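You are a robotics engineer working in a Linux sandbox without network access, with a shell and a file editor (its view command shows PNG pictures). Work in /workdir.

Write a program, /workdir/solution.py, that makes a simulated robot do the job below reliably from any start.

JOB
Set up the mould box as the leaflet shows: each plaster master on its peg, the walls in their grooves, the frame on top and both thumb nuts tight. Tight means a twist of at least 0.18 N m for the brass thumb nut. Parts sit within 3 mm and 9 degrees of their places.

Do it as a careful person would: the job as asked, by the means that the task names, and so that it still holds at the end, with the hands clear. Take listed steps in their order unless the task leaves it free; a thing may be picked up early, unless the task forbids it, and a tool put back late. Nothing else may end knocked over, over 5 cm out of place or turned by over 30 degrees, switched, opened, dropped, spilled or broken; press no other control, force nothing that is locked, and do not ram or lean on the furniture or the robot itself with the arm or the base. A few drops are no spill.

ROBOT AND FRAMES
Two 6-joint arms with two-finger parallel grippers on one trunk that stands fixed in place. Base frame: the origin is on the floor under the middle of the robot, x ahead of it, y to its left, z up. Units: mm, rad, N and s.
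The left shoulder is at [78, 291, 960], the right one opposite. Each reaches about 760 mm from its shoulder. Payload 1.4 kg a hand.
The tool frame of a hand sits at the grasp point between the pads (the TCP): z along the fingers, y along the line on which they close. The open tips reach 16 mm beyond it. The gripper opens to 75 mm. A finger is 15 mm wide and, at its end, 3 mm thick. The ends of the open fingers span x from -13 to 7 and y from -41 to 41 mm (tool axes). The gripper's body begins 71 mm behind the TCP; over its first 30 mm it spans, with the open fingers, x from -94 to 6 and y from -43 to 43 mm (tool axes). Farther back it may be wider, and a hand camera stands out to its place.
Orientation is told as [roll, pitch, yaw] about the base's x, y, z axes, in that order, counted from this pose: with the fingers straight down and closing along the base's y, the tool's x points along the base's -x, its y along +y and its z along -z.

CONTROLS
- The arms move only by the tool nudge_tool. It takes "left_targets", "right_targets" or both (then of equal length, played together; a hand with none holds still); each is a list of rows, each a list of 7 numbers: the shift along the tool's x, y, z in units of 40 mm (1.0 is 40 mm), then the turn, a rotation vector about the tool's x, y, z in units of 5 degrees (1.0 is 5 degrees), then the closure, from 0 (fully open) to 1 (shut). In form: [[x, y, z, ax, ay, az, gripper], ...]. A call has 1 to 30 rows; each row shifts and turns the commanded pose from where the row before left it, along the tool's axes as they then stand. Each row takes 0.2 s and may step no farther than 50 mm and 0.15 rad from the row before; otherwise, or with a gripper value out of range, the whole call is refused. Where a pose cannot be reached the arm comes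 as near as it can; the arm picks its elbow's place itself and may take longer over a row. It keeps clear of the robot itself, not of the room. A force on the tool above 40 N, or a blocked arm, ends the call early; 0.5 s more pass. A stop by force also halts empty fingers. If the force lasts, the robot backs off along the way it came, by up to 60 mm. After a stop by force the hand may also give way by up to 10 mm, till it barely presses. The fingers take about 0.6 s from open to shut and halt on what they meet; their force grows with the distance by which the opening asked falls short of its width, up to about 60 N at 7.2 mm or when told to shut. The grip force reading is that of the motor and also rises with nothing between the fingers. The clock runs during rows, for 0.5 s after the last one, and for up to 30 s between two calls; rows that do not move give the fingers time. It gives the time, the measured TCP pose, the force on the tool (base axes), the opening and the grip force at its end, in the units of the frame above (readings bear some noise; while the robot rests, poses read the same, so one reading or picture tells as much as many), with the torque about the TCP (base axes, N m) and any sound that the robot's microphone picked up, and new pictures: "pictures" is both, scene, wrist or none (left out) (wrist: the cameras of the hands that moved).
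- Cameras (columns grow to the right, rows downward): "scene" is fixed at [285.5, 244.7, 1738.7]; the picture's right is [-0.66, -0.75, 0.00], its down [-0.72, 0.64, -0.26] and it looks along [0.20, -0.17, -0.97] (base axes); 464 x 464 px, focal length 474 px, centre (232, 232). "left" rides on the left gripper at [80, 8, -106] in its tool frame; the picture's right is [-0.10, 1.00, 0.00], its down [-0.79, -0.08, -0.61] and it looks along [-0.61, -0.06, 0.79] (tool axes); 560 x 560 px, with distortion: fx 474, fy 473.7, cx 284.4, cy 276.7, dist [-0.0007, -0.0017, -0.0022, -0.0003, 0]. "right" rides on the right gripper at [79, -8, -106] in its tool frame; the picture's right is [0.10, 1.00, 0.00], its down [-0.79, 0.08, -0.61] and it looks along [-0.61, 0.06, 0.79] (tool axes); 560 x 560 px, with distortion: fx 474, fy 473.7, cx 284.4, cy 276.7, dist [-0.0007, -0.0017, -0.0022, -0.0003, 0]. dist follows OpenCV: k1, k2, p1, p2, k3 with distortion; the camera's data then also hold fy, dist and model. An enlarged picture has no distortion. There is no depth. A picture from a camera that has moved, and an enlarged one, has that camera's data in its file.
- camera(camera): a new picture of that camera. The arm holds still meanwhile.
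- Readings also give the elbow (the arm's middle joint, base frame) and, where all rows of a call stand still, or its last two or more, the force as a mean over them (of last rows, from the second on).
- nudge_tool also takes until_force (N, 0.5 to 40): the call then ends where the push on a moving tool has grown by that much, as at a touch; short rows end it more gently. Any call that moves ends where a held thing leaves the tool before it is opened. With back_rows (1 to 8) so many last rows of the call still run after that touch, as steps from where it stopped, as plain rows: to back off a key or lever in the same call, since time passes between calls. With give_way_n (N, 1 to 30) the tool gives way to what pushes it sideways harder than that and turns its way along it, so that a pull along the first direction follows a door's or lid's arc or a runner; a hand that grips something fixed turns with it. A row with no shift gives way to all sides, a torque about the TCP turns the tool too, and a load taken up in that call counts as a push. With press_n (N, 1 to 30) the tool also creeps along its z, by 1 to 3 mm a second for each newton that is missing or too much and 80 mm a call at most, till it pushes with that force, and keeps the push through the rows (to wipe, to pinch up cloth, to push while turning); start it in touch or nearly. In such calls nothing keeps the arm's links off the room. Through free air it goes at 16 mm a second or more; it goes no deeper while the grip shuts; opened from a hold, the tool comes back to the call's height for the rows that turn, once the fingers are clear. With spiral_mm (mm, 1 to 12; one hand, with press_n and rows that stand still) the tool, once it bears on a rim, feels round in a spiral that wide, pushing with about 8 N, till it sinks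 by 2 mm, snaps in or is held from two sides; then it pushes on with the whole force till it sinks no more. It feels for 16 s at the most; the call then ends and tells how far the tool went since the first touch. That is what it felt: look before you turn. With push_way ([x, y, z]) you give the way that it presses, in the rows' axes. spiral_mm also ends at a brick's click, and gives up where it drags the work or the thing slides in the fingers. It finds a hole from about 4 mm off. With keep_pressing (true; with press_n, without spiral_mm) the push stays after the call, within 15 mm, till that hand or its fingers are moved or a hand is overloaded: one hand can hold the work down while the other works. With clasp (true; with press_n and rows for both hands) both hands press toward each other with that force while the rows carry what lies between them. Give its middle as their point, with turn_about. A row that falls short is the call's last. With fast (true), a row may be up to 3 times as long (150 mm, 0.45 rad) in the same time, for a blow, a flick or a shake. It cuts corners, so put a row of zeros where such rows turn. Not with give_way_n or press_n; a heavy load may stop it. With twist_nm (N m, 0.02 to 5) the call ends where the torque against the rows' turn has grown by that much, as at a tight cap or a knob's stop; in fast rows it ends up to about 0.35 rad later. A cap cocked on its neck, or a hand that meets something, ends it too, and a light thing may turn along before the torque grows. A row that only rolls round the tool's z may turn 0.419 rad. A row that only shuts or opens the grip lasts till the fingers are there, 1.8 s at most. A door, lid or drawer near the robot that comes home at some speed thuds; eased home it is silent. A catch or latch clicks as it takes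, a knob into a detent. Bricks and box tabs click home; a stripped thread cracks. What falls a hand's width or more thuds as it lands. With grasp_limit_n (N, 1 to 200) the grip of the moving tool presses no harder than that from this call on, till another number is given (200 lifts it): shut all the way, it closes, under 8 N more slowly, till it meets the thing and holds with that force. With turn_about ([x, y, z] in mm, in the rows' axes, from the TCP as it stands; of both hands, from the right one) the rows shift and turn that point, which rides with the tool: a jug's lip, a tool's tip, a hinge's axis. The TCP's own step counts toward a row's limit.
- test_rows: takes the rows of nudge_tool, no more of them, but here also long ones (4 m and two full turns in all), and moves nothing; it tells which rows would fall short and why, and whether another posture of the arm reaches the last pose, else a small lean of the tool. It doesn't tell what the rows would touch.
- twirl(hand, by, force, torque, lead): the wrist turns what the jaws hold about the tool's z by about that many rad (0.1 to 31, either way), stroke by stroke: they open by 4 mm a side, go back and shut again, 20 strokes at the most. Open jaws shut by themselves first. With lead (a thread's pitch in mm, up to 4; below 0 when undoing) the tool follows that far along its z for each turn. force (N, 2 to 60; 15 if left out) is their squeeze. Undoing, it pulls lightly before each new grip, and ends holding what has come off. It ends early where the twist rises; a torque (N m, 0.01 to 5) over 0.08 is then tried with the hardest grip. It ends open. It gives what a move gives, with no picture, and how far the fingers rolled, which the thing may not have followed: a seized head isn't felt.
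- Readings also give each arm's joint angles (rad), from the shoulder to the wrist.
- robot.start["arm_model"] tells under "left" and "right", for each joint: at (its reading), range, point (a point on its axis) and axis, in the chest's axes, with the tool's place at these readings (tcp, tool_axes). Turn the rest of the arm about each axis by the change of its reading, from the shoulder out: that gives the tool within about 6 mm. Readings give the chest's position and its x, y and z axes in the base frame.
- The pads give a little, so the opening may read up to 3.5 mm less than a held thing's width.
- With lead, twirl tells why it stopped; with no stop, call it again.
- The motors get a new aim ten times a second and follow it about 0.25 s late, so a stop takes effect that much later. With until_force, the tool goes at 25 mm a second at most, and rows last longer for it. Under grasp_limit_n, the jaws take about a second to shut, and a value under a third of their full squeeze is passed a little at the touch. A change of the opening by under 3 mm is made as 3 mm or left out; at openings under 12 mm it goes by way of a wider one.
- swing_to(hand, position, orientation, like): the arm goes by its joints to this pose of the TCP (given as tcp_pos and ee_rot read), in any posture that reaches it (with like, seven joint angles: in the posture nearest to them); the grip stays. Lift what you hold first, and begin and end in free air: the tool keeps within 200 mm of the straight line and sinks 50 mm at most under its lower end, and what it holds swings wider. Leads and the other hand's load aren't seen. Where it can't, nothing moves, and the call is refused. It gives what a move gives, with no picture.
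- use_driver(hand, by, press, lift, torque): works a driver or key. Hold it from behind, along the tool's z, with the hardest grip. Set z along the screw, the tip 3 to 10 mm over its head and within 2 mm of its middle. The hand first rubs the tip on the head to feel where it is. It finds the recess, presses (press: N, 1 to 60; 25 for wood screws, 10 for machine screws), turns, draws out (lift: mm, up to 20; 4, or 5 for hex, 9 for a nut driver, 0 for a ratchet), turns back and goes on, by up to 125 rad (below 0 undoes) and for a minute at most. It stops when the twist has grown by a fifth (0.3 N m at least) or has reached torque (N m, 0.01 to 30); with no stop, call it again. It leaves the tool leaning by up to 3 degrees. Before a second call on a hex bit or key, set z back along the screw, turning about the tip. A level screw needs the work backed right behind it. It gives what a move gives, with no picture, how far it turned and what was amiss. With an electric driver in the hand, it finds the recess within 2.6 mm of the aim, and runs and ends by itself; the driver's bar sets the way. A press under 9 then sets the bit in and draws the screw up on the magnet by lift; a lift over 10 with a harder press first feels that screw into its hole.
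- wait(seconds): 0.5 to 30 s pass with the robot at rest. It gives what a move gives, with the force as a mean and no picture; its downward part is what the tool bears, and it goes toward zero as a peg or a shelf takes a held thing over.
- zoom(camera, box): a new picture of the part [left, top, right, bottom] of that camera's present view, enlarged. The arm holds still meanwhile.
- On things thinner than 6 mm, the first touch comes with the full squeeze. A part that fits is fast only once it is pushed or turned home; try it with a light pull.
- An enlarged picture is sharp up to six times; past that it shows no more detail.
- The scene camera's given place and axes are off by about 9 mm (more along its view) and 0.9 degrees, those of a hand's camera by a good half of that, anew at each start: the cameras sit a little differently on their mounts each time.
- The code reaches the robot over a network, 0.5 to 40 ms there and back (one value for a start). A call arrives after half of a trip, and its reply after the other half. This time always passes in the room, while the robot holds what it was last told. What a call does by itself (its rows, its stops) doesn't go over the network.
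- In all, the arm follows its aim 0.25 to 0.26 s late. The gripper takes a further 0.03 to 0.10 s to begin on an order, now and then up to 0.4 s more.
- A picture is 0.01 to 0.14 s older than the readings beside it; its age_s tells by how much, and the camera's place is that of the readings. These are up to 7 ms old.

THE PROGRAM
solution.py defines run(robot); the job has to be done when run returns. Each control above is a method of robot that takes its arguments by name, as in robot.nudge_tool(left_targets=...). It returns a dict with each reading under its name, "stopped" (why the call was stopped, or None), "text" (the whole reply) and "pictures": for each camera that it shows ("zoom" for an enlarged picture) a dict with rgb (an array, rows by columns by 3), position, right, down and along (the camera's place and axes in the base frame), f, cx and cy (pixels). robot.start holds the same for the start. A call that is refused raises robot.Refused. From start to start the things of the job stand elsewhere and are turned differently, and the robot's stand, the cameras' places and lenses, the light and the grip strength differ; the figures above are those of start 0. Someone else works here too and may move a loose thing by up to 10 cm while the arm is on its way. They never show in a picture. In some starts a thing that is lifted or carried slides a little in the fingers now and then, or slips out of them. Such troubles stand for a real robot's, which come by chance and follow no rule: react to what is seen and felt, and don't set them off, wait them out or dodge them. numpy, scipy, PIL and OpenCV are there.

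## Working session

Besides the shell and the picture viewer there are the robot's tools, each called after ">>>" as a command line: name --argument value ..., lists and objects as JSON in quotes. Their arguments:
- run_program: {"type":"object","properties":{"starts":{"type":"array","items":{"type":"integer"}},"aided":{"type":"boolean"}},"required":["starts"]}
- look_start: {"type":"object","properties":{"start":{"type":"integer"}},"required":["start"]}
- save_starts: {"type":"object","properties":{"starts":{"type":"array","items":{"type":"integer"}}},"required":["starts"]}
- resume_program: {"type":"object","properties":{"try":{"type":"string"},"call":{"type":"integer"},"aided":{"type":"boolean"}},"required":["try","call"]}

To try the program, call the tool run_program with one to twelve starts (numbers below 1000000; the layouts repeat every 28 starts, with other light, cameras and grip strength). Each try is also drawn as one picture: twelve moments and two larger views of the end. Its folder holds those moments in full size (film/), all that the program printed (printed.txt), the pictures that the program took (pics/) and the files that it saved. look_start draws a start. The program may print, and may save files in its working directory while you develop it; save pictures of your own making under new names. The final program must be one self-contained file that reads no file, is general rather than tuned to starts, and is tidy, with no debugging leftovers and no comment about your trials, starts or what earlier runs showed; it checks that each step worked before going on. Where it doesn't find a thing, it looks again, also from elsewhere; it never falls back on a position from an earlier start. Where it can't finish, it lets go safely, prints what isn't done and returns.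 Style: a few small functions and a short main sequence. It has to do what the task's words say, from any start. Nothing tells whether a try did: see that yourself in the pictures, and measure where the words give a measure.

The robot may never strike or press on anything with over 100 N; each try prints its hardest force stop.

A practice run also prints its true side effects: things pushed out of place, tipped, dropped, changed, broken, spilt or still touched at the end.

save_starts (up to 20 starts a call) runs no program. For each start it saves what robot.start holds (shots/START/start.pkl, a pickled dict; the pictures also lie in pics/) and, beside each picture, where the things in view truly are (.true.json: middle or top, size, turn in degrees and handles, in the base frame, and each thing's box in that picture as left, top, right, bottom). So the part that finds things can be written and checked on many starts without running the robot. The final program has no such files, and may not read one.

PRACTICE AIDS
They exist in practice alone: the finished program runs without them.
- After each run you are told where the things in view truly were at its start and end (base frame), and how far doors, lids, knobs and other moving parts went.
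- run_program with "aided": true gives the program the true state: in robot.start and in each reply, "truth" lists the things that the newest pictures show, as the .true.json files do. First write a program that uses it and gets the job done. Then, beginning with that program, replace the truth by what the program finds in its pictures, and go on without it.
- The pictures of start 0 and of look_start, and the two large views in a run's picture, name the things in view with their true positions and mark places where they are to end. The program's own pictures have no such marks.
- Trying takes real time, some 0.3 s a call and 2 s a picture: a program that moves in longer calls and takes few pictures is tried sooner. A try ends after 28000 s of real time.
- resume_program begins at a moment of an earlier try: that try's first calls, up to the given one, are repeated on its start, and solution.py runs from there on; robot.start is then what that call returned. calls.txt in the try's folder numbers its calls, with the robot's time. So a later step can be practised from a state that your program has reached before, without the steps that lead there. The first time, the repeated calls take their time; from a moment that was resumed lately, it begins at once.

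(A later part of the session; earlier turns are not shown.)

```bash
cd /workdir && cat src/d_hand.py src/e_find.py
```

```text
# ---------------------------------------------------------------- arms

UPPER_ARM, FOREARM, ELBOW_BEND, WRIST = 264.0, 252.26, 0.24, 74.0
TOOL_OFFSET = np.array([44.0, 0.0, 166.3])
LOWEST = np.array([-2.5, -1.45, 0.1, -1.50, 0.3, -2.02])
HIGHEST = np.array([2.9, 2.0, 2.95, 1.50, 2.85, 2.02])
STICTION = np.array([0.008, 0.027, 0.011, 0.013, 0.013, 0.013])
MOST_STICTION = np.array([0.028, 0.05, 0.028, 0.028, 0.028, 0.028])
SAG = np.array([0.0, 0.004, 0.0, 0.0, 0.0, 0.0])
LOOSENESS = np.r_[0.003, 0.004, 0.004, 0.008, 0.006, 0.006]
JAW = 75.0
HAND_POINTS, NEAREST = np.array([(-40, 0, -85, 1), (88, 0, -145, 1), (-44, 0, -166, 1)]).T, np.array([242, 178, 215])


def forward(q, side):
    """The tool's poses for joint angles q; side is 1 for the left arm, -1 for the right."""
    turn, shoulder, elbow, wrist, swing, roll = np.moveaxis(q, -1, 0)
    links = (UPPER_ARM, shoulder), (FOREARM, shoulder + elbow - ELBOW_BEND), (WRIST, shoulder + elbow + wrist)
    r, z = (sum(length * part(angle) for length, angle in links) for part in (np.sin, np.cos))
    arm = flat(60, 300 * side, -side * turn, 960 + z) @ flat(20 + r, 0, 0, 0) @ spun(1, links[2][1] - np.pi)
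    return arm @ spun(0, side * (swing - np.pi / 2)) @ spun(2, side * roll) @ pose(DOWN @ TOOL_OFFSET, DOWN)


def inverse(T, side):
    """Joint angles for tool poses, and how far (mm) the arm is from being stretched out."""
    R = T[..., :3, :3]
    x, y, z = np.moveaxis(T[..., :3, 3] - R @ TOOL_OFFSET - [60, 300 * side, 960], -1, 0)
    heading = np.arctan2(y, x)
    R = flat(0, 0, -heading)[..., :3, :3] @ R
    pitch, swing = np.arctan2(R[..., 0, 2], R[..., 2, 2]) % (2 * np.pi), np.arcsin(np.clip(R[..., 1, 2], -1, 1))
    r, z = np.hypot(x, y) - 20 - WRIST * np.sin(pitch), z - WRIST * np.cos(pitch)
    span = np.hypot(r, z)
    elbow = np.arccos(np.clip((span ** 2 - UPPER_ARM ** 2 - FOREARM ** 2) / (2 * UPPER_ARM * FOREARM), -1, 0.99))
    shoulder = np.arctan2(r, z) - np.arctan2(FOREARM * np.sin(elbow), UPPER_ARM + FOREARM * np.cos(elbow))
    q = [-side * heading, shoulder, elbow + ELBOW_BEND, pitch - shoulder - elbow - ELBOW_BEND,
         np.pi / 2 + side * swing, side * np.arctan2(-R[..., 1, 0], R[..., 1, 1])]
    return np.stack(q, -1), UPPER_ARM + FOREARM - span


class Arm:
    """One arm: where its tool truly is, and moves that allow for the friction of its joints."""

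    def __init__(self, robot, name):
        self.robot, self.name, self.side = robot, name, 1 if name == "left" else -1
        self.closure, self.lead, self.kick, self.idle_twists = 0.0, 0.8 * STICTION, STICTION.copy(), [0.12]
        self.read(robot.start)
        self.mount = inv(self.told) @ View(robot.start["pictures"][name]).T
        self.error = np.zeros(15)
        self.doubt = np.diag(np.r_[0.012, 0.012, 0.012, 0.04, 0.03, 0.05, 20, 20, 3, [4] * 3, [0.008] * 3] ** 2)
        self.seen_at, self.aim, self.sent_to, self.failed = self.q, self.told, self.told, []

    def read(self, reply):
        def get(key):
            return np.array(reply[f"{self.name}_{key}"], float)

        self.told = pose(get("tcp_pos"), Rotation.from_euler("xyz", get("ee_rot")).as_matrix() @ DOWN)
        self.width, self.push = float(get("width")), np.r_[get("force"), get("torque")]
        q = np.delete(get("joint angles"), 2)
        trust = np.array([10, 10, 10, 2e3, 2e3, 2e3])
        J = jacobian(lambda change: forward(q + change, self.side), 6) * trust[:, None]
        self.q = q + np.linalg.solve(J.T @ J + np.eye(6) * 1600 ** 2, J.T @ (gap(forward(q, self.side), self.told) * trust))

    # The error holds six joint offsets, a shift of the arm's foot and a pose error of the tool.

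    def true_pose(self, q, error=None):
        e = self.error if error is None else error
        return nudged(pose(e[6:9]) @ forward(q + e[:6], self.side), e[9:])

    def joints(self, T):
        e = self.error
        q, spare = inverse(pose(-e[6:9]) @ T @ inv(nudged(np.eye(4), e[9:])), self.side)
        return q - e[:6], spare

    @property
    def tool(self):
        return self.true_pose(self.q)

    T = tool

    def slack(self, T):
        """How easily the arm takes poses: below zero they are out of reach."""
        (q, spare), (lowest, highest) = self.joints(T), self.limits()
        return np.min([spare - 1.3, 200 * np.minimum(q - lowest, highest - q).min(-1), 2 * self.off_trunk(q)], axis=0)

    def limits(self):
        """The range of the joints' readings; where a joint is far from its reading, it meets its stop sooner."""
        return LOWEST - np.minimum(self.error[:6] + 0.05, 0), HIGHEST - np.maximum(self.error[:6] - 0.05, 0)

    def off_trunk(self, q):
        """How much nearer to its own trunk the robot lets the hand come."""
        return (forward(q, self.side)[..., 0, :] @ HAND_POINTS - NEAREST).min(-1)

    def failures(self, T):
        """How often a step went wrong over or under a tool pose."""
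        return sum(norm(gap(T, U)[:2]) < 20 and norm(gap(T, U)[3:]) < 0.22 for U in self.failed)

    def correct(self, J, miss, noise):
        """A Kalman step on the error."""
        gain = self.doubt @ J.T @ inv(J @ self.doubt @ J.T + noise)
        self.error = self.error + gain @ miss
        self.doubt = self.doubt - gain @ J @ self.doubt

    def calibrate(self, views):
        """Finds where the camera truly sits from the open fingers in these views."""
        mount, score = true_mount(views, self.mount)
        note(self.name, "mount", (inv(self.mount) @ mount)[:3, 3], score)  #dbg
        self.error[9:] = gap(np.eye(4), nudged(np.eye(4), self.error[9:]) @ self.mount @ inv(mount))
        self.mount = mount
        self.correct(np.eye(15)[9:], -self.error[9:], np.diag(np.r_[[1.0] * 3, [0.006] * 3] ** 2))
        for view in views:
            view.hide_hand(mount, JAW)

    def learn(self, camera, information):
        """Corrects the error by a true pose of the camera."""
        moved = np.minimum(abs(self.q - self.seen_at) / 0.03 + 0.3, 1) + abs(self.q - self.seen_at)
        self.doubt[:6, :6] += np.diag((LOOSENESS * moved) ** 2)
        self.seen_at = self.q
        J = jacobian(lambda change: self.true_pose(self.q, self.error + change) @ self.mount, 15)
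        self.correct(J, gap(self.tool @ self.mount, camera), 0.2 * inv(information + 1e-6 * np.eye(6)))

    def look(self):
        """A picture from the hand's camera, placed by the mat's grid."""
        return self.place_view(View(self.robot.camera(camera=self.name)["pictures"][self.name]))

    def place_view(self, view):
        view.T = self.tool @ self.mount
        found = mat_pose(view)
        before = view.T  #dbg
        if found:
            self.learn(*found)
        view.T = self.tool @ self.mount
        view.hide_hand(self.mount, self.width)
        keep_view(self, view, before, found)  #dbg
        return view

    def ease(self):
        """Commands the pose that the arm has, in absolute terms, so that the aim is known afterwards."""
        self.aim = forward(self.q - SAG, self.side)
        angles = Rotation.from_matrix(self.aim[:3, :3] @ DOWN).as_euler("xyz")
        before = self.q  #dbg
        self.read(self.robot.swing_to(hand=self.name, position=self.aim[:3, 3].tolist(), orientation=angles.tolist(),
                                      like=np.insert(self.q, 2, 0).tolist()))
        if abs(self.q - before).max() > 0.01: note(" EASE", ((self.q - before) * 1e3).astype(int))  #dbg

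    def rows(self, aims):
        rows = []
        for q in aims:
            T = forward(q - SAG, self.side)
            whole = gap(self.aim, T)
            parts = int(max(norm(whole[:3]) / 49, norm(whole[3:]) / 0.148)) + 1
            for _ in range(parts):
                R = self.aim[:3, :3]
                step = np.r_[R.T @ whole[:3], R.T @ whole[3:]] / parts
                rows.append([*(step[:3] / 40).tolist(), *(np.degrees(step[3:]) / 5).tolist(), self.closure])
                self.aim = nudged(self.aim, step)
        return rows

    def play(self, aims, **options):
        """Commands these joint angles one after the other."""
        rows = self.rows(aims)
        for k in range(0, len(rows), 30):
            reply = self.robot.nudge_tool(**{f"{self.name}_targets": rows[k:k + 30]}, **options)
            self.read(reply)
            if reply["stopped"] or "out of reach" in reply["text"]:
                note("STOP")  #dbg
                self.ease()
                expect(not reply["stopped"], f"the {self.name} hand lost its load or met something", Lost)
                return False
        return True

    def grind(self, path):
        """Follows joint angles from the first on, and keeps up the push that they make."""
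        self.play(path[1:] + np.clip(np.diff(path, axis=0) / 0.001, -1, 1) * self.lead)

    def follow(self, path, free=True):
        """Follows joint angles with each joint led by its friction, which a move in free air helps to tell."""
        path = np.array([self.q, *path])
        way = np.clip(np.diff(path, axis=0) / 0.003, -1, 1)
        led, last = path[1:] + way * self.lead, path[-1] - path[-2]
        done = self.play([*led[:-1], *(led[-1] - s * last for s in (0.4, 0.1, 0)), path[-1]])
        if done and free:
            over = (self.q - path[-1]) * way[-1] * (abs(last) > 0.006)
            self.lead = np.clip(self.lead - 0.3 * over, 0.3 * STICTION, MOST_STICTION)
            _MOVES.append((self.name, path[-1], last, self.q - path[-1], self.lead))  #dbg
        return done

    def towards(self, T):
        """The joint angles that come nearest to a pose."""
        return np.clip(self.joints(pose((max(-self.off_trunk(self.joints(T)[0]), 0), 0, 0)) @ T)[0], *self.limits())

    def line(self, T, start=None, step=25.0):
        """Joint angles along the straight way to a pose."""
        start = self.tool if start is None else start
        whole = gap(start, T)
        count = int(max(norm(whole[:3]) / step, norm(whole[3:]) / 0.1)) + 1
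        return [self.towards(pose(start[:3, 3] + s * whole[:3], rot(s * whole[3:]) @ start[:3, :3]))
                for s in np.arange(1, count + 1) / count]

    def arc(self, T, start, fine=1):
        """Joint angles along a sweep to a pose, with the height changing evenly."""
        first, last = self.towards(start), self.towards(T)
        count = int(fine * max(norm(gap(start, T)[:3]) / 38, abs(last - first).max() / 0.125)) + 1
        path = []
        for s in np.r_[np.arange(1, count) / count, 1 - 0.25 / count, 1]:
            between = self.true_pose(first + s * (last - first))
            between[2, 3] = start[2, 3] + s * (T[2, 3] - start[2, 3])
            path.append(self.towards(between))
        return path

    def go(self, T, step=20.0, free=True):
        done = self.follow(self.line(T, step=step), free)
        note(" go", gap(self.tool, T)[:3], ((self.q - self.joints(T)[0]) * 1e3).astype(int))  #dbg
        return done

    def settle(self, T, point=(0, 0, 0), within=(0.4, 1.5, 0.015), tries=5):
        """Pulses the joints till a point of the tool is where pose T has it: sideways, in height, in turn."""
        limits = np.array([within[0], within[0], within[1], within[2], within[2], within[2]])
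        for _ in range(tries):
            miss = gap(self.tool @ pose(point), T @ pose(point)) / limits
            if max(norm(miss[:2]), abs(miss[2:]).max()) < 1:
                return True
            J = jacobian(lambda change: self.true_pose(self.q + change) @ pose(point), 6) / limits[:, None]
            free = np.ones(6, bool)
            for least in ([0, 0.005, 0, 0, 0, 0], [0.002, 0.005, 0.006, 0, 0, 0], [0.002, 0.005, 0.006, 0.001, 0.001, 0.002], 0):
                change = np.zeros(6)
                change[free] = np.linalg.solve(J[:, free].T @ J[:, free] + 1e3 * np.eye(free.sum()), J[:, free].T @ miss)
                free &= abs(change) >= least
            goal = self.q + change
            led = goal + np.sign(change) * self.kick
            self.play([led, led, goal])
            short = np.sign(change) * (goal - self.q)
            self.kick = np.clip(self.kick + short * np.where(short > 0.8 * abs(change), 0.7, 0.3), 0.5 * STICTION, MOST_STICTION)
            note(" pulse", (miss * limits)[:3], (change * 1e3).astype(int), ((self.q - goal) * 1e3).astype(int))  #dbg
        return False

    def stir(self, T, size):
        """Presses toward a pose while the wrist feels round in a spiral."""
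        q = self.towards(T)
        q += np.sign(q - self.towards(raised(T, 10))) * self.lead * [0, 1, 1, 0, 0, 0]
        angle = np.arange(1, 28) * np.pi / 4
        spiral = np.c_[np.zeros((27, 3)), 0.7 * np.cos(angle), np.sin(angle), 0.5 * np.sin(1.5 * angle)]
        self.play([*(q + size * np.interp(angle, (0, 11, 16, 21.5), (0.4, 1, 1, 0.2))[:, None] * spiral), q])

    def grip(self, width, **options):
        self.closure = float(np.clip(1 - width / JAW, 0, 1))
        reply = self.robot.nudge_tool(**{f"{self.name}_targets": [[0] * 6 + [self.closure]]}, **options)
        self.read(reply)
        if width < 70: note(" grip", width, "->", self.width, reply[f"{self.name}_grasp_force"])  #dbg


# ---------------------------------------------------------------- finding things

CELL = 2.0
MAP_X, MAP_Y = np.arange(120, 900, CELL), np.arange(-460, 640, CELL)
MAP = np.stack(np.meshgrid(MAP_X, MAP_Y, indexing="ij"), -1)
ON_TABLE = (20, 20, 0, 0, 0, 0.3)


def slopes(views, shape, z):
    """A map of which way the shape's colour falls off at height z, as complex numbers."""
    points = np.dstack([MAP, np.full(MAP.shape[:2], z)])
    total, weights = 0, 0.02
    for view in views:
        tone = (view.smooth @ shape.colours[-1 if shape.colours is BLUE else 0]).astype("f4")
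        pixels = view.project(points)
        level, tone = (cv2.GaussianBlur(view.sample(i, pixels), (0, 0), 0.7) for i in (view.smooth.mean(2), tone))
        gx, gy = np.gradient(tone)
        weight = view.sample(view.clear, pixels) * np.minimum(400 / norm(points - view.T[:3, 3]), 1.2) ** 4
        total = total - weight * (gx + 1j * gy) / (np.hypot(gx, gy) + 0.06 * level + 2)
        weights = weights + weight
    return total / weights


def matches(field, places, outs, turns):
    """For each cell, how well an outline fits the slopes at its best turn, and that turn."""
    spectrum = fft.fft2(field.astype("c8"))
    best, turned = np.full(field.shape, -1.0), np.zeros(field.shape)
    for turn in turns:
        spots = places * np.exp(1j * turn) / CELL
        kernel = np.zeros(field.shape, "c8")
        np.add.at(kernel, (np.round(spots.real).astype(int), np.round(spots.imag).astype(int)), outs * np.exp(1j * turn))
        score = fft.ifft2(spectrum * fft.fft2(kernel).conj()).real / len(places)
        turned[score > best] = turn
        best = np.maximum(best, score)
    return best, turned


def peaks(score, count, apart):
    score, found = score.copy(), []
    for _ in range(count):
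        found.append(np.unravel_index(score.argmax(), score.shape))
        score[norm(MAP - MAP[found[-1]]) < apart] = -1
    return found


def covered(things, margin):
    """The cells near the things' footprints."""
    mask = np.zeros(MAP.shape[:2], bool)
    for shape, T in things:
        mask |= (abs((MAP - T[:2, 3]) @ T[:2, :2]) < shape.size[:2] + margin).all(2)
    return mask


def find_mat(views):
    """The lowest and the highest x and y at which the mat's lines cross."""
    lines = np.concatenate([view.lines for view in views])
    cells = MAP[::3, ::3].reshape(-1, 2)
    crossed = np.min([cKDTree(lines[lines[:, 2] == k, :2]).query_ball_point(cells, 16, return_length=True)
                      for k in (0, 1)], axis=0)
    label = cv2.connectedComponents((crossed >= 3).reshape(MAP[::3, ::3].shape[:2]).astype("u1"))[1].ravel()
    mat = cells[label == np.bincount(label)[1:].argmax() + 1]
    return np.percentile(mat, [0.5, 99.5], axis=0)


def find_flat(shape, views, foot, allowed, count=1):
    """Poses of things with a flat top whose foot is at a given height."""
    top = shape.edges[~shape.rim]
    turns = np.arange(0, np.pi, 2.5 / shape.size[:2].max())
    score, turned = matches(slopes(views, shape, foot + top[0, 0, 2]), top[:, 0] @ [1, 1j, 0], top[:, 2] @ [1, 1j, 0], turns)
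    fits = [fit(shape, flat(*MAP[p], turned[p], foot), views, ON_TABLE) for p in peaks(score * allowed, count + 2, 25)]
    return sorted(fits, key=lambda f: -f[1])[:count]


def find_leaflet(views):
    """The pose of the leaflet's lower edge; its x points into the leaflet."""
    places = 1j * np.arange(-210, 210, 3.0)
    score, turned = matches(slopes(views, PLATE, TABLE + 3), places, -np.ones(len(places)), np.arange(-0.5, 0.5, 0.012))
    p = peaks(score * (MAP[..., 0] > 500) * (MAP[..., 0] < 890), 1, 0)[0]
    return flat(*MAP[p], turned[p])


def locate(shape, T, views, reach, solids):
    """Fits a small thing that stands within a reach of T, at any turn."""
    views, quarters = nearest_views(views, T), T @ flat(0, 0, np.arange(0, shape.period - 0.01, np.pi / 2), 0)
    return best(fit(shape, scan(shape, U, views, reach, solids), views, ON_TABLE, 2.5, solids) for U in quarters)


def nearest_views(views, T, count=3):
    seeing = [v for v in views if v.shows(at(T, CORNERS * [12, 12, 8] + [0, 0, 10])).all()]
    return sorted(seeing, key=lambda v: norm(v.T[:3, 3] - T[:3, 3]))[:count]


def tints(views, T):
    """Which shares of a small thing's face look yellow and blue."""
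    points = at(T, np.r_[np.c_[ring(9, 12), np.full(12, 15)], np.c_[ring(13, 12), np.full(12, 8)]])
    red, _, blue = np.concatenate([v.sample(v.smooth, v.project(points)) for v in views] + [np.zeros((1, 3))]).T
    return np.mean(blue < 0.6 * red - 4), np.mean(red < 0.6 * blue - 4)


def find_small(shapes, views, allowed, solids=()):
    """Poses and scores for small things of the given shapes that stand on the table."""
    circle = np.concatenate([ring(r, 40) @ [1, 1j] for r in (9, 11, 13, 15)])
    oval = np.concatenate([np.array(prism(oblong(12 + r, r), 0))[:, (0, 2)] @ [1, 1j, 0] for r in (6, 8, 10)])
    grey, yellow = (slopes(views, shape, TABLE + 11) for shape in (FLOOR, NUT))
    scores = [matches(field, circle, circle / abs(circle), [0])[0] for field in (grey, yellow)]
    scores.append(matches(grey, *oval.T, np.arange(0, np.pi, 0.2))[0])
    score = cv2.GaussianBlur(np.max(scores, axis=0), (0, 0), 1.5) * allowed
    table = []
    for T in (flat(*MAP[p]) for p in peaks(score, len(shapes) + 4, 26)):
        yellow, blue = tints(nearest_views(views, T), T)
        fits = {s: locate(s, T, views, 12, solids) for s in set(shapes)}
        table.append([(fits[s][0], fits[s][1] * (1 - blue) * (1 if (yellow > 0.15) == (s is NUT) else 0.7)) for s in shapes])
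    rows, columns = linear_sum_assignment([[-f[1] for f in row] for row in table])
    return [locate(shapes[k], table[rows[j]][k][0], views, 4, solids) for k, j in enumerate(np.argsort(columns))]


def lettering(T, views):
    """How much brighter the middle of the plate's rim at -y is than its ends; white letters mark the front."""
    strip = at(T, np.stack(np.meshgrid(np.arange(-40, 40), np.arange(-56, -47), [PLATE_TOP]), -1).reshape(-1, 3))
    studs = [box_planes(T, box + [[0], [3]]) for box in PLATE.boxes[1:]]
    greys = [v.sample(v.rgb, v.project(strip)).mean(-1).reshape(9, 80) for v in views if v.shows(strip, studs).all()]
    return np.mean([g[:, 20:60].mean() / np.r_[g[:, :15], g[:, 65:]].mean() - 1 for g in greys] or [0.06])
```

```bash
cd /workdir && cat src/f_bench.py src/g_plan.py
```

```text
# ---------------------------------------------------------------- the bench

PALM = [CORNERS * [50, 45, 15] + [-44, 0, -86], CORNERS * [55, 60, 70] + [-40, 0, -171],
        np.array([(x, y, z) for x, z in ((0, -100), (60, -90), (97, -92), (112, -111), (85, -140), (0, -140)) for y in (-32, 32)])]
LEAFLET = np.array([(193 * s, y, 265 * s) for s in np.linspace(0, 1, 30) for y in np.linspace(-214, 214, 37)]
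                   + [(193 * s, y, z) for s in np.linspace(0, 1, 14) for z in np.arange(0, 265 * s, 15) for y in (-214, 214)])
ROOM, SEEN, NOWHERE = 640.0, 0.45, flat(-2000, 0)
STANDING = (5, 5, 0, 0, 0, 0.1)
SURVEY = [(260, 110, 990, -1.5, 0), (340, 220, 1020, -1.2, 0.2), (340, 330, 990, -1.2, 0.2), (420, 165, 1020, 0, 0.2),
          (520, 165, 990, 0, 0.4), (520, 385, 990, 0, 0.4), (420, 385, 990, 0.8, 0.2), (260, 275, 990, 1.5, 0),
          (280, 385, 990, 0.4, 0)]
NO_POSES = np.zeros((0, 4, 4))
AMISS = {LONG_WALL: spun(0, np.array([-0.23, -0.11, 0.11, 0.23])), DOUBLE_STEP: spun(2, np.arange(1, 4) * np.pi / 2)}


class Thing:
    """A thing that rides on its base: another thing, a hand, or None for the table."""

    def __init__(self, name, shape, T, base=None):
        self.name, self.shape = name, shape
        self.seat, self.gripped, self.looks, self.turns, self.twist = None, None, None, 0.0, 0.0
        self.put(T, base)

    def put(self, T, base=None):
        self.base, self.local = base, inv(base.T) @ T if base else T

    def hold(self, T, arm):
        """Notes a pose in a hand from which later slides are measured."""
        self.put(T, arm)
        self.gripped, self.looks = self.local, None

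    @property
    def T(self):
        return self.base.T @ self.local if self.base else self.local


def near_seat(thing, seat):
    """Whether a thing that rides on the plate is in a seat."""
    off = gap(seat, thing.local)
    return norm(off[:2]) < 2.6 and off[2] < 2.3 and (thing.shape.period < 1 or abs(wrap(off[5], thing.shape.period)) < 0.15)


@functools.lru_cache(maxsize=None)
def hand_planes(width):
    return [(hull_planes(s), s.min(0), s.max(0)) for s in PALM + finger_solids(width, np.linspace(-5, -94, 88)[16 - FINGER_Z])]


def clearance(points, T, width, load=None, enough=25.0):
    """The room between the hand at pose T, with a load given as shape and place in the hand, and all around it."""
    palm = at(T, np.concatenate(PALM))
    room = min(enough, palm[:, 2].min() - TABLE + 2, ROOM - abs(palm[:, 1]).max())
    local = at(inv(T), points)
    for planes, low, high in hand_planes(round(width)):
        near = local[((local > low - room) & (local < high + room)).all(1)]
        room = (near @ planes[:, :3].T + planes[:, 3]).max(1).min(initial=room)
    if load:
        local = at(inv(load[1]), local)
        for middle, half in load[0].boxes:
            room = (abs(local - middle) - half).max(1).min(initial=room)
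    return room


class Bench:
    """The arms and what is known of the things on the table."""

    def __init__(self, robot):
        self.arms = self.left, self.right = Arm(robot, "left"), Arm(robot, "right")
        self.things, self.fixed, self.pulled = [Thing(name, shape, NOWHERE) for name, shape in KINDS], np.zeros((0, 3)), 0.0
        self.plate, self.holder, self.rest, self.frame = self.things[:4]
        self.station_cost, self.surveys = 0.0, 0
        for wall, y in zip(self.all_of(LONG_WALL, SHORT_WALL), SLOTS):
            wall.put(NOWHERE @ flat(0, y, 0, SLOT_FLOOR), self.holder)
        for arm in self.arms:
            arm.error[6:8] = self.left.error[6:8]
            arm.place_view(View(robot.start["pictures"][arm.name]))
            arm.ease()

    def other(self, arm):
        return self.right if arm is self.left else self.left

    def all_of(self, *shapes):
        return [t for t in self.things if t.shape in shapes]

    def loose(self):
        return [t for t in self.things if t.seat is None]

    def small(self):
        return [t for t in self.loose() if t.shape in SMALL_SHAPES]

    def open_seats(self):
        return [(shape, seat) for shape, seat in SEATS if not any(t.seat is seat for t in self.things)]

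    def seat_for(self, thing):
        return next(seat for shape, seat in self.open_seats() if shape is thing.shape)

    def riders(self, body):
        return [t for t in self.things if t.base is body]

    def load(self, arm):
        return next((t for t in self.things if t.base is arm), None)

    def points(self, *without):
        """Points on all that a hand must keep clear of."""
        return np.concatenate([self.fixed] + [at(t.T, t.shape.skin) for t in self.things if t not in without])

    def solids(self, *without):
        """What may hide edges or stand too close to them."""
        return [box_planes(t.T, box + [[0, 0, 0], [1, 1, 0]]) for t in self.things if t not in without for box in t.shape.boxes]

    def fit(self, thing, T, views, spread, reach):
        """Fits a thing from a guess at its pose; the holder is fitted with the walls in it."""
        about = thing.base.T @ pose(PAD) if thing.base in self.arms else None
        was = thing.local
        thing.put(T, thing.base)
        riders = [(t.shape, t.local, self.solids(t)) for t in self.riders(thing) if thing is self.holder]
        found = fit(thing.shape, T, views, spread, reach, self.solids(thing), about, riders)
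        thing.local = was
        return found

    def look(self, arm):
        """A picture from a hand; where it shows too little of the mat, the plate tells the camera's pose."""
        view = arm.look()
        if not len(view.lines):
            T, score = fit(PLATE, self.plate.T, [view], (4, 4, 4, 0.015, 0.015, 0.02), 5, self.solids(self.plate), arm.tool)
            if score > 0.7:
                arm.learn(self.plate.T @ inv(T) @ view.T, np.diag([2] * 3 + [1e5] * 3))
                view.T = arm.tool @ arm.mount
            note(" anchor", score, gap(self.plate.T, T)[:3])  #dbg
        return view

    def park(self, arm):
        home = downward((270, 380 * arm.side, 960), 0)
        if norm(gap(arm.tool, home)[:3]) > 30:
            self.carry(arm, home)

    def carry(self, arm, T):
        """Takes the hand to pose T over everything, no higher than it must."""
        load = self.load(arm)
        points, start, arm.sent_to = self.points(load), arm.tool, T
        lowest = TABLE + 32 + (start[2, 3] - load.T[2, 3] if load else 16)
        load = load and (load.shape, load.local)
        for height in np.arange(max(min(start[2, 3], T[2, 3]), lowest), 1030, 12):
            ends = [raised(U, max(height - U[2, 3], 0)) for U in (start, T)]
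            poses = [arm.true_pose(q) for q in arm.arc(ends[1], ends[0], fine=3)]
            rooms = [clearance(points, U, arm.width, load) for U in [ends[0], *poses]]
            if min(rooms) >= (min(14, rooms[0] - 2, rooms[-1] - 2) if min(rooms[0], rooms[-1]) > 8 else 14):
                break
        path = (arm.line(ends[0]) if height > start[2, 3] else []) + arm.arc(ends[1], ends[0])
        arm.follow(path + (arm.line(T, ends[1]) if height > T[2, 3] else []))
        arm.ease()
        if norm(gap(arm.tool, T)[:3]) > 20 and T[0, 3] > 300:
            arm.look()
            arm.go(T)
        expect(norm(gap(arm.tool, T)[:3]) < 35, f"the {arm.name} hand fell short")
        note(arm.name, "carry", T[:3, 3].round(), "h", height, "room", min(rooms), "miss", gap(arm.tool, T)[:3])  #dbg

    def look_round(self, arm, aside):
        """Pictures of this arm's half of the table."""
        self.park(self.other(arm))
        load, views = self.load(arm), []
        if not load:
            arm.grip(JAW)
        for x, y, z, yaw, lean in SURVEY:
            self.carry(arm, downward((x, y * arm.side, z), (yaw + aside) * arm.side, lean))
            views.append(arm.look())
            if load:
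                views[-1].hide_hand(arm.mount, arm.width, [at(load.local, b[0] + (b[1] + 3) * CORNERS) for b in load.shape.boxes])
        if not load:
            arm.calibrate(views)
        return views

    def free_cells(self, *without):
        """Where on the map a thing may stand that hasn't been found."""
        cells = ((MAP > self.mat[0] - 8) & (MAP < self.mat[1] + [100, 8])).all(2)
        cells &= (abs((MAP - self.leaflet[:2, 3]) @ self.leaflet[:2, :2] - [200, 0]) > [205, 225]).any(2)
        return cells & ~covered([(t.shape, t.T) for t in self.things if t not in without], 6)

    def survey(self):
        """Looks over the whole table, each time a little differently, and finds the things that are not where they were."""
        aside, self.surveys = 0.25 * np.sin(2.4 * self.surveys), self.surveys + 1
        self.find(self.look_round(self.left, aside) + self.look_round(self.right, aside))

    def find(self, views):
        self.mat, self.leaflet = find_mat(views), find_leaflet(views)
        self.fixed = at(self.leaflet, LEAFLET)
        either_way = find_flat(PLATE, views, TABLE, self.free_cells(*self.things))[0][0] @ flat(0, 0, np.array([0, np.pi]), 0)
        known = bool(self.riders(self.plate))
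        self.confirm(self.plate, views, [max(either_way, key=lambda T: T[:3, 0] @ self.plate.T[:3, 0] if known else lettering(T, views))])
        for thing in (t for t in self.loose() if t.base is self.plate):
            seat = self.open_seats()[0][1]
            thing.local = seat
            if self.confirm(thing, views, thing.T @ AMISS.get(thing.shape, NO_POSES)) and near_seat(thing, seat):
                thing.seat = thing.local = seat
        if self.frame.seat is None and self.frame.base not in self.arms:
            self.find_frame(views)
        if self.riders(self.holder):
            self.find_holder(views)
        for shape in (LONG_WALL, SHORT_WALL):
            walls = self.missing(views, shape)
            for wall, (T, score) in zip(walls, walls and find_flat(shape, views, TABLE, self.free_cells(*self.small()), len(walls))):
                wall.put(T if score > SEEN else NOWHERE)
        small = self.missing(views, *SMALL_SHAPES)
        for thing, (T, score) in zip(small, small and find_small([t.shape for t in small], views, self.free_cells(), self.solids())):
            thing.put(T if score > SEEN else NOWHERE)
            note(" found", thing.name, score, versus(thing))  #dbg

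    def confirm(self, thing, views, guesses=()):
        """Puts a thing where it fits best, of its old place and the guesses, and tells whether it shows there."""
        T, score = best(self.fit(thing, T, nearest_views(views, T), STANDING, 4) for T in [thing.T, *guesses])
        note(" there?", thing.name, gap(thing.T, T)[:3], score)  #dbg
        if score > SEEN:
            thing.put(T, thing.base)
        return score > SEEN

    def find_frame(self, views):
        cells = self.free_cells(self.rest, *self.loose())
        cells &= ~covered([(PLATE, self.plate.T)], 6)
        if not self.confirm(self.frame, views, [find_flat(FRAME, views, TABLE + z, cells)[0][0] for z in (REST_TOP, 0)]):
            self.frame.put(NOWHERE)
        elif self.frame.base is None and self.frame.T[2, 3] > TABLE + 7:
            self.rest.put(levelled(self.frame.T, TABLE))

    def find_holder(self, views):
        """Finds the holder by the walls that stand in it."""
        walls = self.riders(self.holder)
        kin = [wall for wall in walls if wall.shape is walls[0].shape]
        found = find_flat(kin[0].shape, views, TABLE + SLOT_FLOOR, self.free_cells(self.holder, *walls, *self.small()), len(kin))
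        guesses = [T @ flat(0, 0, turn, 0) @ inv(wall.local) for T, _ in found for turn in (0, np.pi) for wall in kin]
        self.confirm(self.holder, views, [T for T in guesses if T[:3, 1] @ T[:3, 3] > 0])

    def missing(self, views, *shapes):
        """The loose things of these shapes that have to be sought on the table."""
        lost = [t for t in self.loose() if t.shape in shapes and t.base not in self.arms and not (t.base and self.confirm(t, views))]
        for thing in lost:
            thing.put(NOWHERE)
        return lost


# ---------------------------------------------------------------- grips and plans

Grip = collections.namedtuple("Grip", "T held width extra cost")
Plan = collections.namedtuple("Plan", "cost thing arm grip start goal")
TIPS = np.array([(6, 0, 16), (-5, 0, 16), (-11, 0, 10), (-19, 0, 0)])
PAD = np.array([-1, 0, 10])
RELEASE, MARGIN, HOPELESS = 6.0, 15.0, 20.0
SEATS = [(WALL_BLOCK, flat(-26, 17, 0, PLATE_TOP)), (DOUBLE_STEP, flat(28, 15, 0, PLATE_TOP)),
         (COLUMN, flat(24, -19, 0, PLATE_TOP)), (FLOOR, flat(-28, -16, 0, PLATE_TOP)),
         (LONG_WALL, flat(0, 39, 0, GROOVE_FLOOR)), (LONG_WALL, flat(0, -39, np.pi, GROOVE_FLOOR)),
         (SHORT_WALL, flat(-59, 0, np.pi / 2, GROOVE_FLOOR)), (SHORT_WALL, flat(59, 0, np.pi / 2, GROOVE_FLOOR)),
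         (FRAME, flat(0, 0, 0, WALL_TOP)), *[(NUT, flat(x, 0, 0, FRAME_TOP + THREAD)) for x in (-STUD_X, STUD_X)]]


def grip(point, yaw, width, lean=0.0, cost=0.0, extra=20.0, skew=0.0, short=0.0):
    """A tool pose on a thing: the pads' middle is over the point and their lowest corner is at its height.

    To reach farther the pads may stop short of the point, or come askew and turn the thing as they shut.
    """
    R = downward((0, 0, 0), 0, lean)[:3, :3]
    held = flat(*point[:2], yaw, point[2]) @ pose((-short - R[0] @ PAD, 0, -(TIPS @ R[2]).min()), R)
    return Grip(flat(0, 0, skew, 0) @ held, held, width, extra, cost + 2 * abs(lean) + 6 * abs(skew) + short / 3)


def small_grips(sides, low, high, fetching):
    grips = [grip((0, 0, low), yaw, width, lean, cost) for yaw, width, cost in sides
             for lean in ([0, -0.25, 0.25, -0.45, 0.45, -0.62, 0.62, 0.72] if fetching else [0])]
    return grips + [grip((0, 0, high), yaw, width, lean, cost + 1, 30, skew, short) for yaw, width, cost in sides * fetching
                    for lean in (0.62, 0.72, 0.8, 0.87, 0.91, 0.95) for skew in (0, -0.25, 0.25) for short in (0, 2)]


def all_grips(fetching):
    """For each shape, its grips apart from those that its symmetry gives."""
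    quarter, both = np.pi / 2, (0, np.pi)
    return {WALL_BLOCK: small_grips([(0, 13, 0), (quarter, 38, 0.5)], 4, 9, fetching),
            DOUBLE_STEP: small_grips([(k * quarter, 25, 0.3 * (1 - k % 2)) for k in range(4)], 3, 4, fetching),
            COLUMN: small_grips([(0, 21, 0)], 6, 14, fetching),
            FLOOR: small_grips([(0, 25, 0)], 3, 4, fetching),
            NUT: small_grips([(0, 27, 0)], 5, 7, fetching),
            LONG_WALL: [grip((5, 0, 26), np.pi, 6), grip((-5, 0, 26), 0, 6)],
            SHORT_WALL: [grip((0, 0, 28), 0, 6)],
            FRAME: [grip((0, 39.5, z), yaw, 13, 0, 2 * (z > 0)) for yaw in both for z in (-9, 1)]
            + [grip((72.5, 0, -4), quarter + yaw, 39, lean, 4) for yaw in both for lean in (0.3, 0.45, 0.6)],
            PLATE: [grip((x * s, y * s, 9.5), turn + yaw, width, lean, abs(x) / 60 + 4 * lean, 4.5)
                    for x, y, turn, width in [(x, 52.25, 0, 19.5) for x in (-45, 0, 45)] + [(80.25, 0, quarter, 35.5)]
                    for s in (1, -1) for yaw in both for lean in (0, 0.3, 0.55)]}


SEATING_GRIPS, FETCHING_GRIPS = all_grips(False), all_grips(True)
TOP_GRIPS = {LONG_WALL: [grip((0, 0, 36), yaw, 6, extra=24) for yaw in (0, np.pi)], SHORT_WALL: [grip((0, 0, 36), 0, 6)]}


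def turns(shape):
    """The turns that leave a shape as it is."""
    return flat(0, 0, np.arange(0, 2 * np.pi - 0.01, shape.period), 0)


def reach_cost(arm, T, margin=0.0):
    """What it costs to come down to tool poses: more near the end of the reach, and hopeless beyond it."""
    slack = np.minimum(arm.slack(T), arm.slack(raised(T, 50)) + 6) - margin
    return np.where(slack > 0, 4 * np.exp(-abs(slack) / 12) + 4 * np.exp(-abs(slack) / 4), HOPELESS - slack / 3)


def least_reach_cost(arm, shape, T, g, margin=0.0):
    return np.min([reach_cost(arm, T @ turn @ g.T, margin) for turn in turns(shape)], axis=0)


def room_above(points, T, width):
    return min(clearance(points, raised(T, dz), width, enough=12) for dz in (0, 25, 60))


def effort(arm, T, width, points):
    """The cost of coming down to a tool pose among other things."""
    cost = float(reach_cost(arm, T))
    if cost >= HOPELESS:
        return cost
    room = room_above(points, T, width) if at(T, TIPS)[:, 2].min() > TABLE else 0
    return cost + (8 * np.exp(-room / 3) + min(2.5 * arm.failures(T), 5) if room > 1.5 else HOPELESS)


def easiest(arm, shape, T, held, width, points):
    """The cost and the pose of the like-looking turn of pose T that is easiest for a grip."""
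    return min(((effort(arm, T @ turn @ held, width, points), T @ turn) for turn in turns(shape)), key=lambda o: o[0])


def ways(bench, thing, T, grips, extra=12.0, without=()):
    """For each arm and grip, the cost of holding a thing at pose T, and the turn of T to take."""
    points = bench.points(thing, *without)
    for arm, g in itertools.product(bench.arms, grips[thing.shape]):
        cost, U = easiest(arm, thing.shape, T, g.T, g.width + min(g.extra, extra), points)
        yield Plan(cost + g.cost, thing, arm, g, U, U)


def cheapest(plans):
    return min(plans, key=lambda plan: plan.cost, default=Plan(np.inf, *[None] * 5))


def direct_plan(bench, thing, goal):
    """The cheapest way to take a thing to a goal in one grip."""
    pairs = zip(ways(bench, thing, thing.T, SEATING_GRIPS), ways(bench, thing, goal, SEATING_GRIPS, RELEASE))
    return cheapest(pick._replace(cost=pick.cost + place.cost, goal=place.goal) for pick, place in pairs)


def relay_plan(bench, thing, goal, keep_clear=(), picks=None):
    """The cheapest way to take a thing to a free spot from which it can go to the goal in one grip."""
    radius, points = norm(thing.shape.size[:2]), bench.points(thing)
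    taken = [(t.shape, t.T) for t in bench.things if t is not thing] + [(HOLDER, handy_holder(bench)), *keep_clear]
    free = ~covered(taken, radius + 18)
    free &= (MAP[..., 0] > bench.mat[0, 0] + radius + 5) & (MAP[..., 0] < 540) & (abs(MAP[..., 1]) < 400)
    x, y = MAP[::8, ::8][free[::8, ::8]].T
    spots = flat(x[:, None], y[:, None], np.arange(0, 2 * np.pi, np.pi / 9)).reshape(-1, 4, 4)
    crowded = cKDTree(points[:, :2]).query(spots[:, :2, 3])[0] - radius
    onward = np.min([way.cost + least_reach_cost(way.arm, thing.shape, spots, way.grip, MARGIN)
                     for way in ways(bench, thing, goal, SEATING_GRIPS, RELEASE)], axis=0)
    onward += norm(spots[:, :2, 3] - thing.T[:2, 3]) / 200 + 12 * np.exp(-crowded / 12)
    plans = []
    for pick in picks or sorted(ways(bench, thing, thing.T, FETCHING_GRIPS), key=lambda way: way.cost)[:6]:
        tools = spots @ pick.grip.held
        costs = onward + reach_cost(pick.arm, tools) + abs(wrap(yaw_of(spots) - yaw_of(pick.start))) / 3
        for k in np.argsort(costs)[:400:10]:
            put = effort(pick.arm, tools[k], pick.grip.width + RELEASE, points)
            if max(put, pick.cost) < HOPELESS:
                plans.append(pick._replace(cost=pick.cost + costs[k] + put, goal=spots[k]))
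    return cheapest(plans)


def held_plan(bench, arm, goal):
    """The way to take what a hand holds to a goal in the grip that it has."""
    thing = bench.load(arm)
    g = Grip(inv(thing.local), inv(thing.local), thing.width, 0, 0)
    cost, U = easiest(arm, thing.shape, goal, g.T, g.width + RELEASE, bench.points(thing))
    return Plan(cost, thing, arm, g, thing.T, U)


def slides(start, goals, count=9):
    """Level poses along the way from a start to each goal."""
    share = np.linspace(0, 1, count)
    x, y, z = np.moveaxis(start[:3, 3] + share[:, None] * (goals[..., None, :3, 3] - start[:3, 3]), -1, 0)
    return flat(x, y, yaw_of(start) + share * wrap(yaw_of(goals) - yaw_of(start))[..., None], z)


def room_beside(shape, poses, points):
    """How far points lie outside a shape's footprint, for each pose and point."""
    local = (points[:, :2] - poses[..., None, :2, 3]) @ poses[..., :2, :2]
    return (abs(local) - shape.size[:2]).max(-1)


def drag_plan(bench, body, handle, goals, costs):
    """The best way to slide a body by a handle to one of the goals, and the small things that are in its way."""
    small, riders = bench.small(), [body, *bench.riders(body)]
    big = bench.points(*small, *riders)
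    big = np.unique(big[big[:, 2] < TABLE + 25, :2] // 12, axis=0) * 12 + 6
    paths = slides(body.T, goals)
    room = np.array([room_beside(body.shape, path, big).min(-1, initial=99) for path in paths])
    costs = costs + 500 * (room.min(1) < np.minimum(room[:, 0] - 2, 14)) + 4 * np.exp(-room[:, -1] / 12)
    swept = room_beside(body.shape, paths, np.array([t.T[:3, 3] for t in small]).reshape(-1, 3)).min(1)
    swept = swept < [norm(t.shape.size[:2]) + (80 if t.T[0, 3] < 235 and body is bench.plate else 13) for t in small]
    plans, points = [], bench.points(*small, *riders)
    for way in ways(bench, handle, handle.T, SEATING_GRIPS, without=small):
        tools = paths @ inv(body.T) @ way.start @ way.grip.T
        reach = reach_cost(way.arm, tools).max(1)
        total = way.cost + costs + reach + 1.5 * swept.sum(1) + 1e3 * (np.maximum(reach, way.cost) >= HOPELESS)
        k = total.argmin()
        if total[k] < 1e3 and room[k].min() > min(room[k, 0] - 2, 8) and min(room_above(points, T, way.grip.width + RELEASE) for T in tools[k, 1:]) > 6:
            plans.append((way._replace(cost=total[k], goal=goals[k]), list(itertools.compress(small, swept[k]))))
    return min(plans, key=lambda plan: plan[0].cost, default=(cheapest([]), []))


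def holder_too_far(bench):
    """By how much the holder stands farther off than is handy."""
    distance = min(norm(bench.holder.T[:2, 3] - (50, 300 * arm.side)) for arm in bench.arms)
    return max(distance - 395, 0) if len(bench.riders(bench.holder)) > 1 else 0


def handy_holder(bench):
    return bench.holder.T @ flat(0, -holder_too_far(bench), 0, 0)


def stroke_share(arm, nuts, margin):
    """Which share of a full turn the hand can make round nuts at these poses."""
    return np.mean([arm.slack(raised(nuts @ turn @ SEATING_GRIPS[NUT][0].T, 15)) > margin for turn in turns(NUT)], axis=0)


def seating_cost(bench, plates, margin=0.0):
    """For poses of the plate, what it costs to bring the parts that are not yet on it to their seats."""
    total = 0
    if holder_too_far(bench) > 25:
        total = 12.0 * (room_beside(PLATE, plates, at(handy_holder(bench), HOLDER.skin[::7])).min(-1) < margin + 5)
    for shape, seat in bench.open_seats():
        thing = next(t for t in bench.loose() if t.shape is shape)
        start = handy_holder(bench) @ thing.local if thing.base is bench.holder else thing.T
        relay = 3 if shape in SMALL_SHAPES else np.inf
        total += np.min([min(least_reach_cost(arm, shape, start, g), relay) + g.cost
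                         + least_reach_cost(arm, shape, plates @ seat, g, margin) for arm in bench.arms for g in SEATING_GRIPS[shape]], axis=0)
        if shape is NUT:
            total += 25 * np.maximum(0.58 - np.max([stroke_share(arm, plates @ seat, margin) for arm in bench.arms], axis=0), 0)
    return total


def station_plan(bench):
    """How to slide the plate to where the hands reach all its seats well."""
    T = bench.plate.T
    x, y, turn = (a.ravel() for a in np.meshgrid(np.arange(320, 520, 20), np.arange(-20, 180, 20), np.arange(-6, 7) * 0.22))
    goals = flat(x, y, yaw_of(T) + turn)[x > bench.mat[0, 0] + 80]
    moved = norm(goals[:, :2, 3] - T[:2, 3]) / 150 + abs(wrap(yaw_of(goals) - yaw_of(T)))
    return drag_plan(bench, bench.plate, bench.plate, goals, seating_cost(bench, goals, MARGIN) + moved)


def holder_plan(bench, distance):
    """How to slide the holder along its length by about a distance, by the nearest short wall in it."""
    holder, (aside, along) = bench.holder, np.reshape(np.meshgrid((0, -15, 15), distance * np.linspace(0.5, 1, 11)), (2, -1))
    handle = min(bench.riders(holder), key=lambda t: t.local[1, 3])
    return drag_plan(bench, holder, handle, holder.T @ flat(aside, along, 0, 0), abs(along - distance) / 2 + abs(aside))
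```

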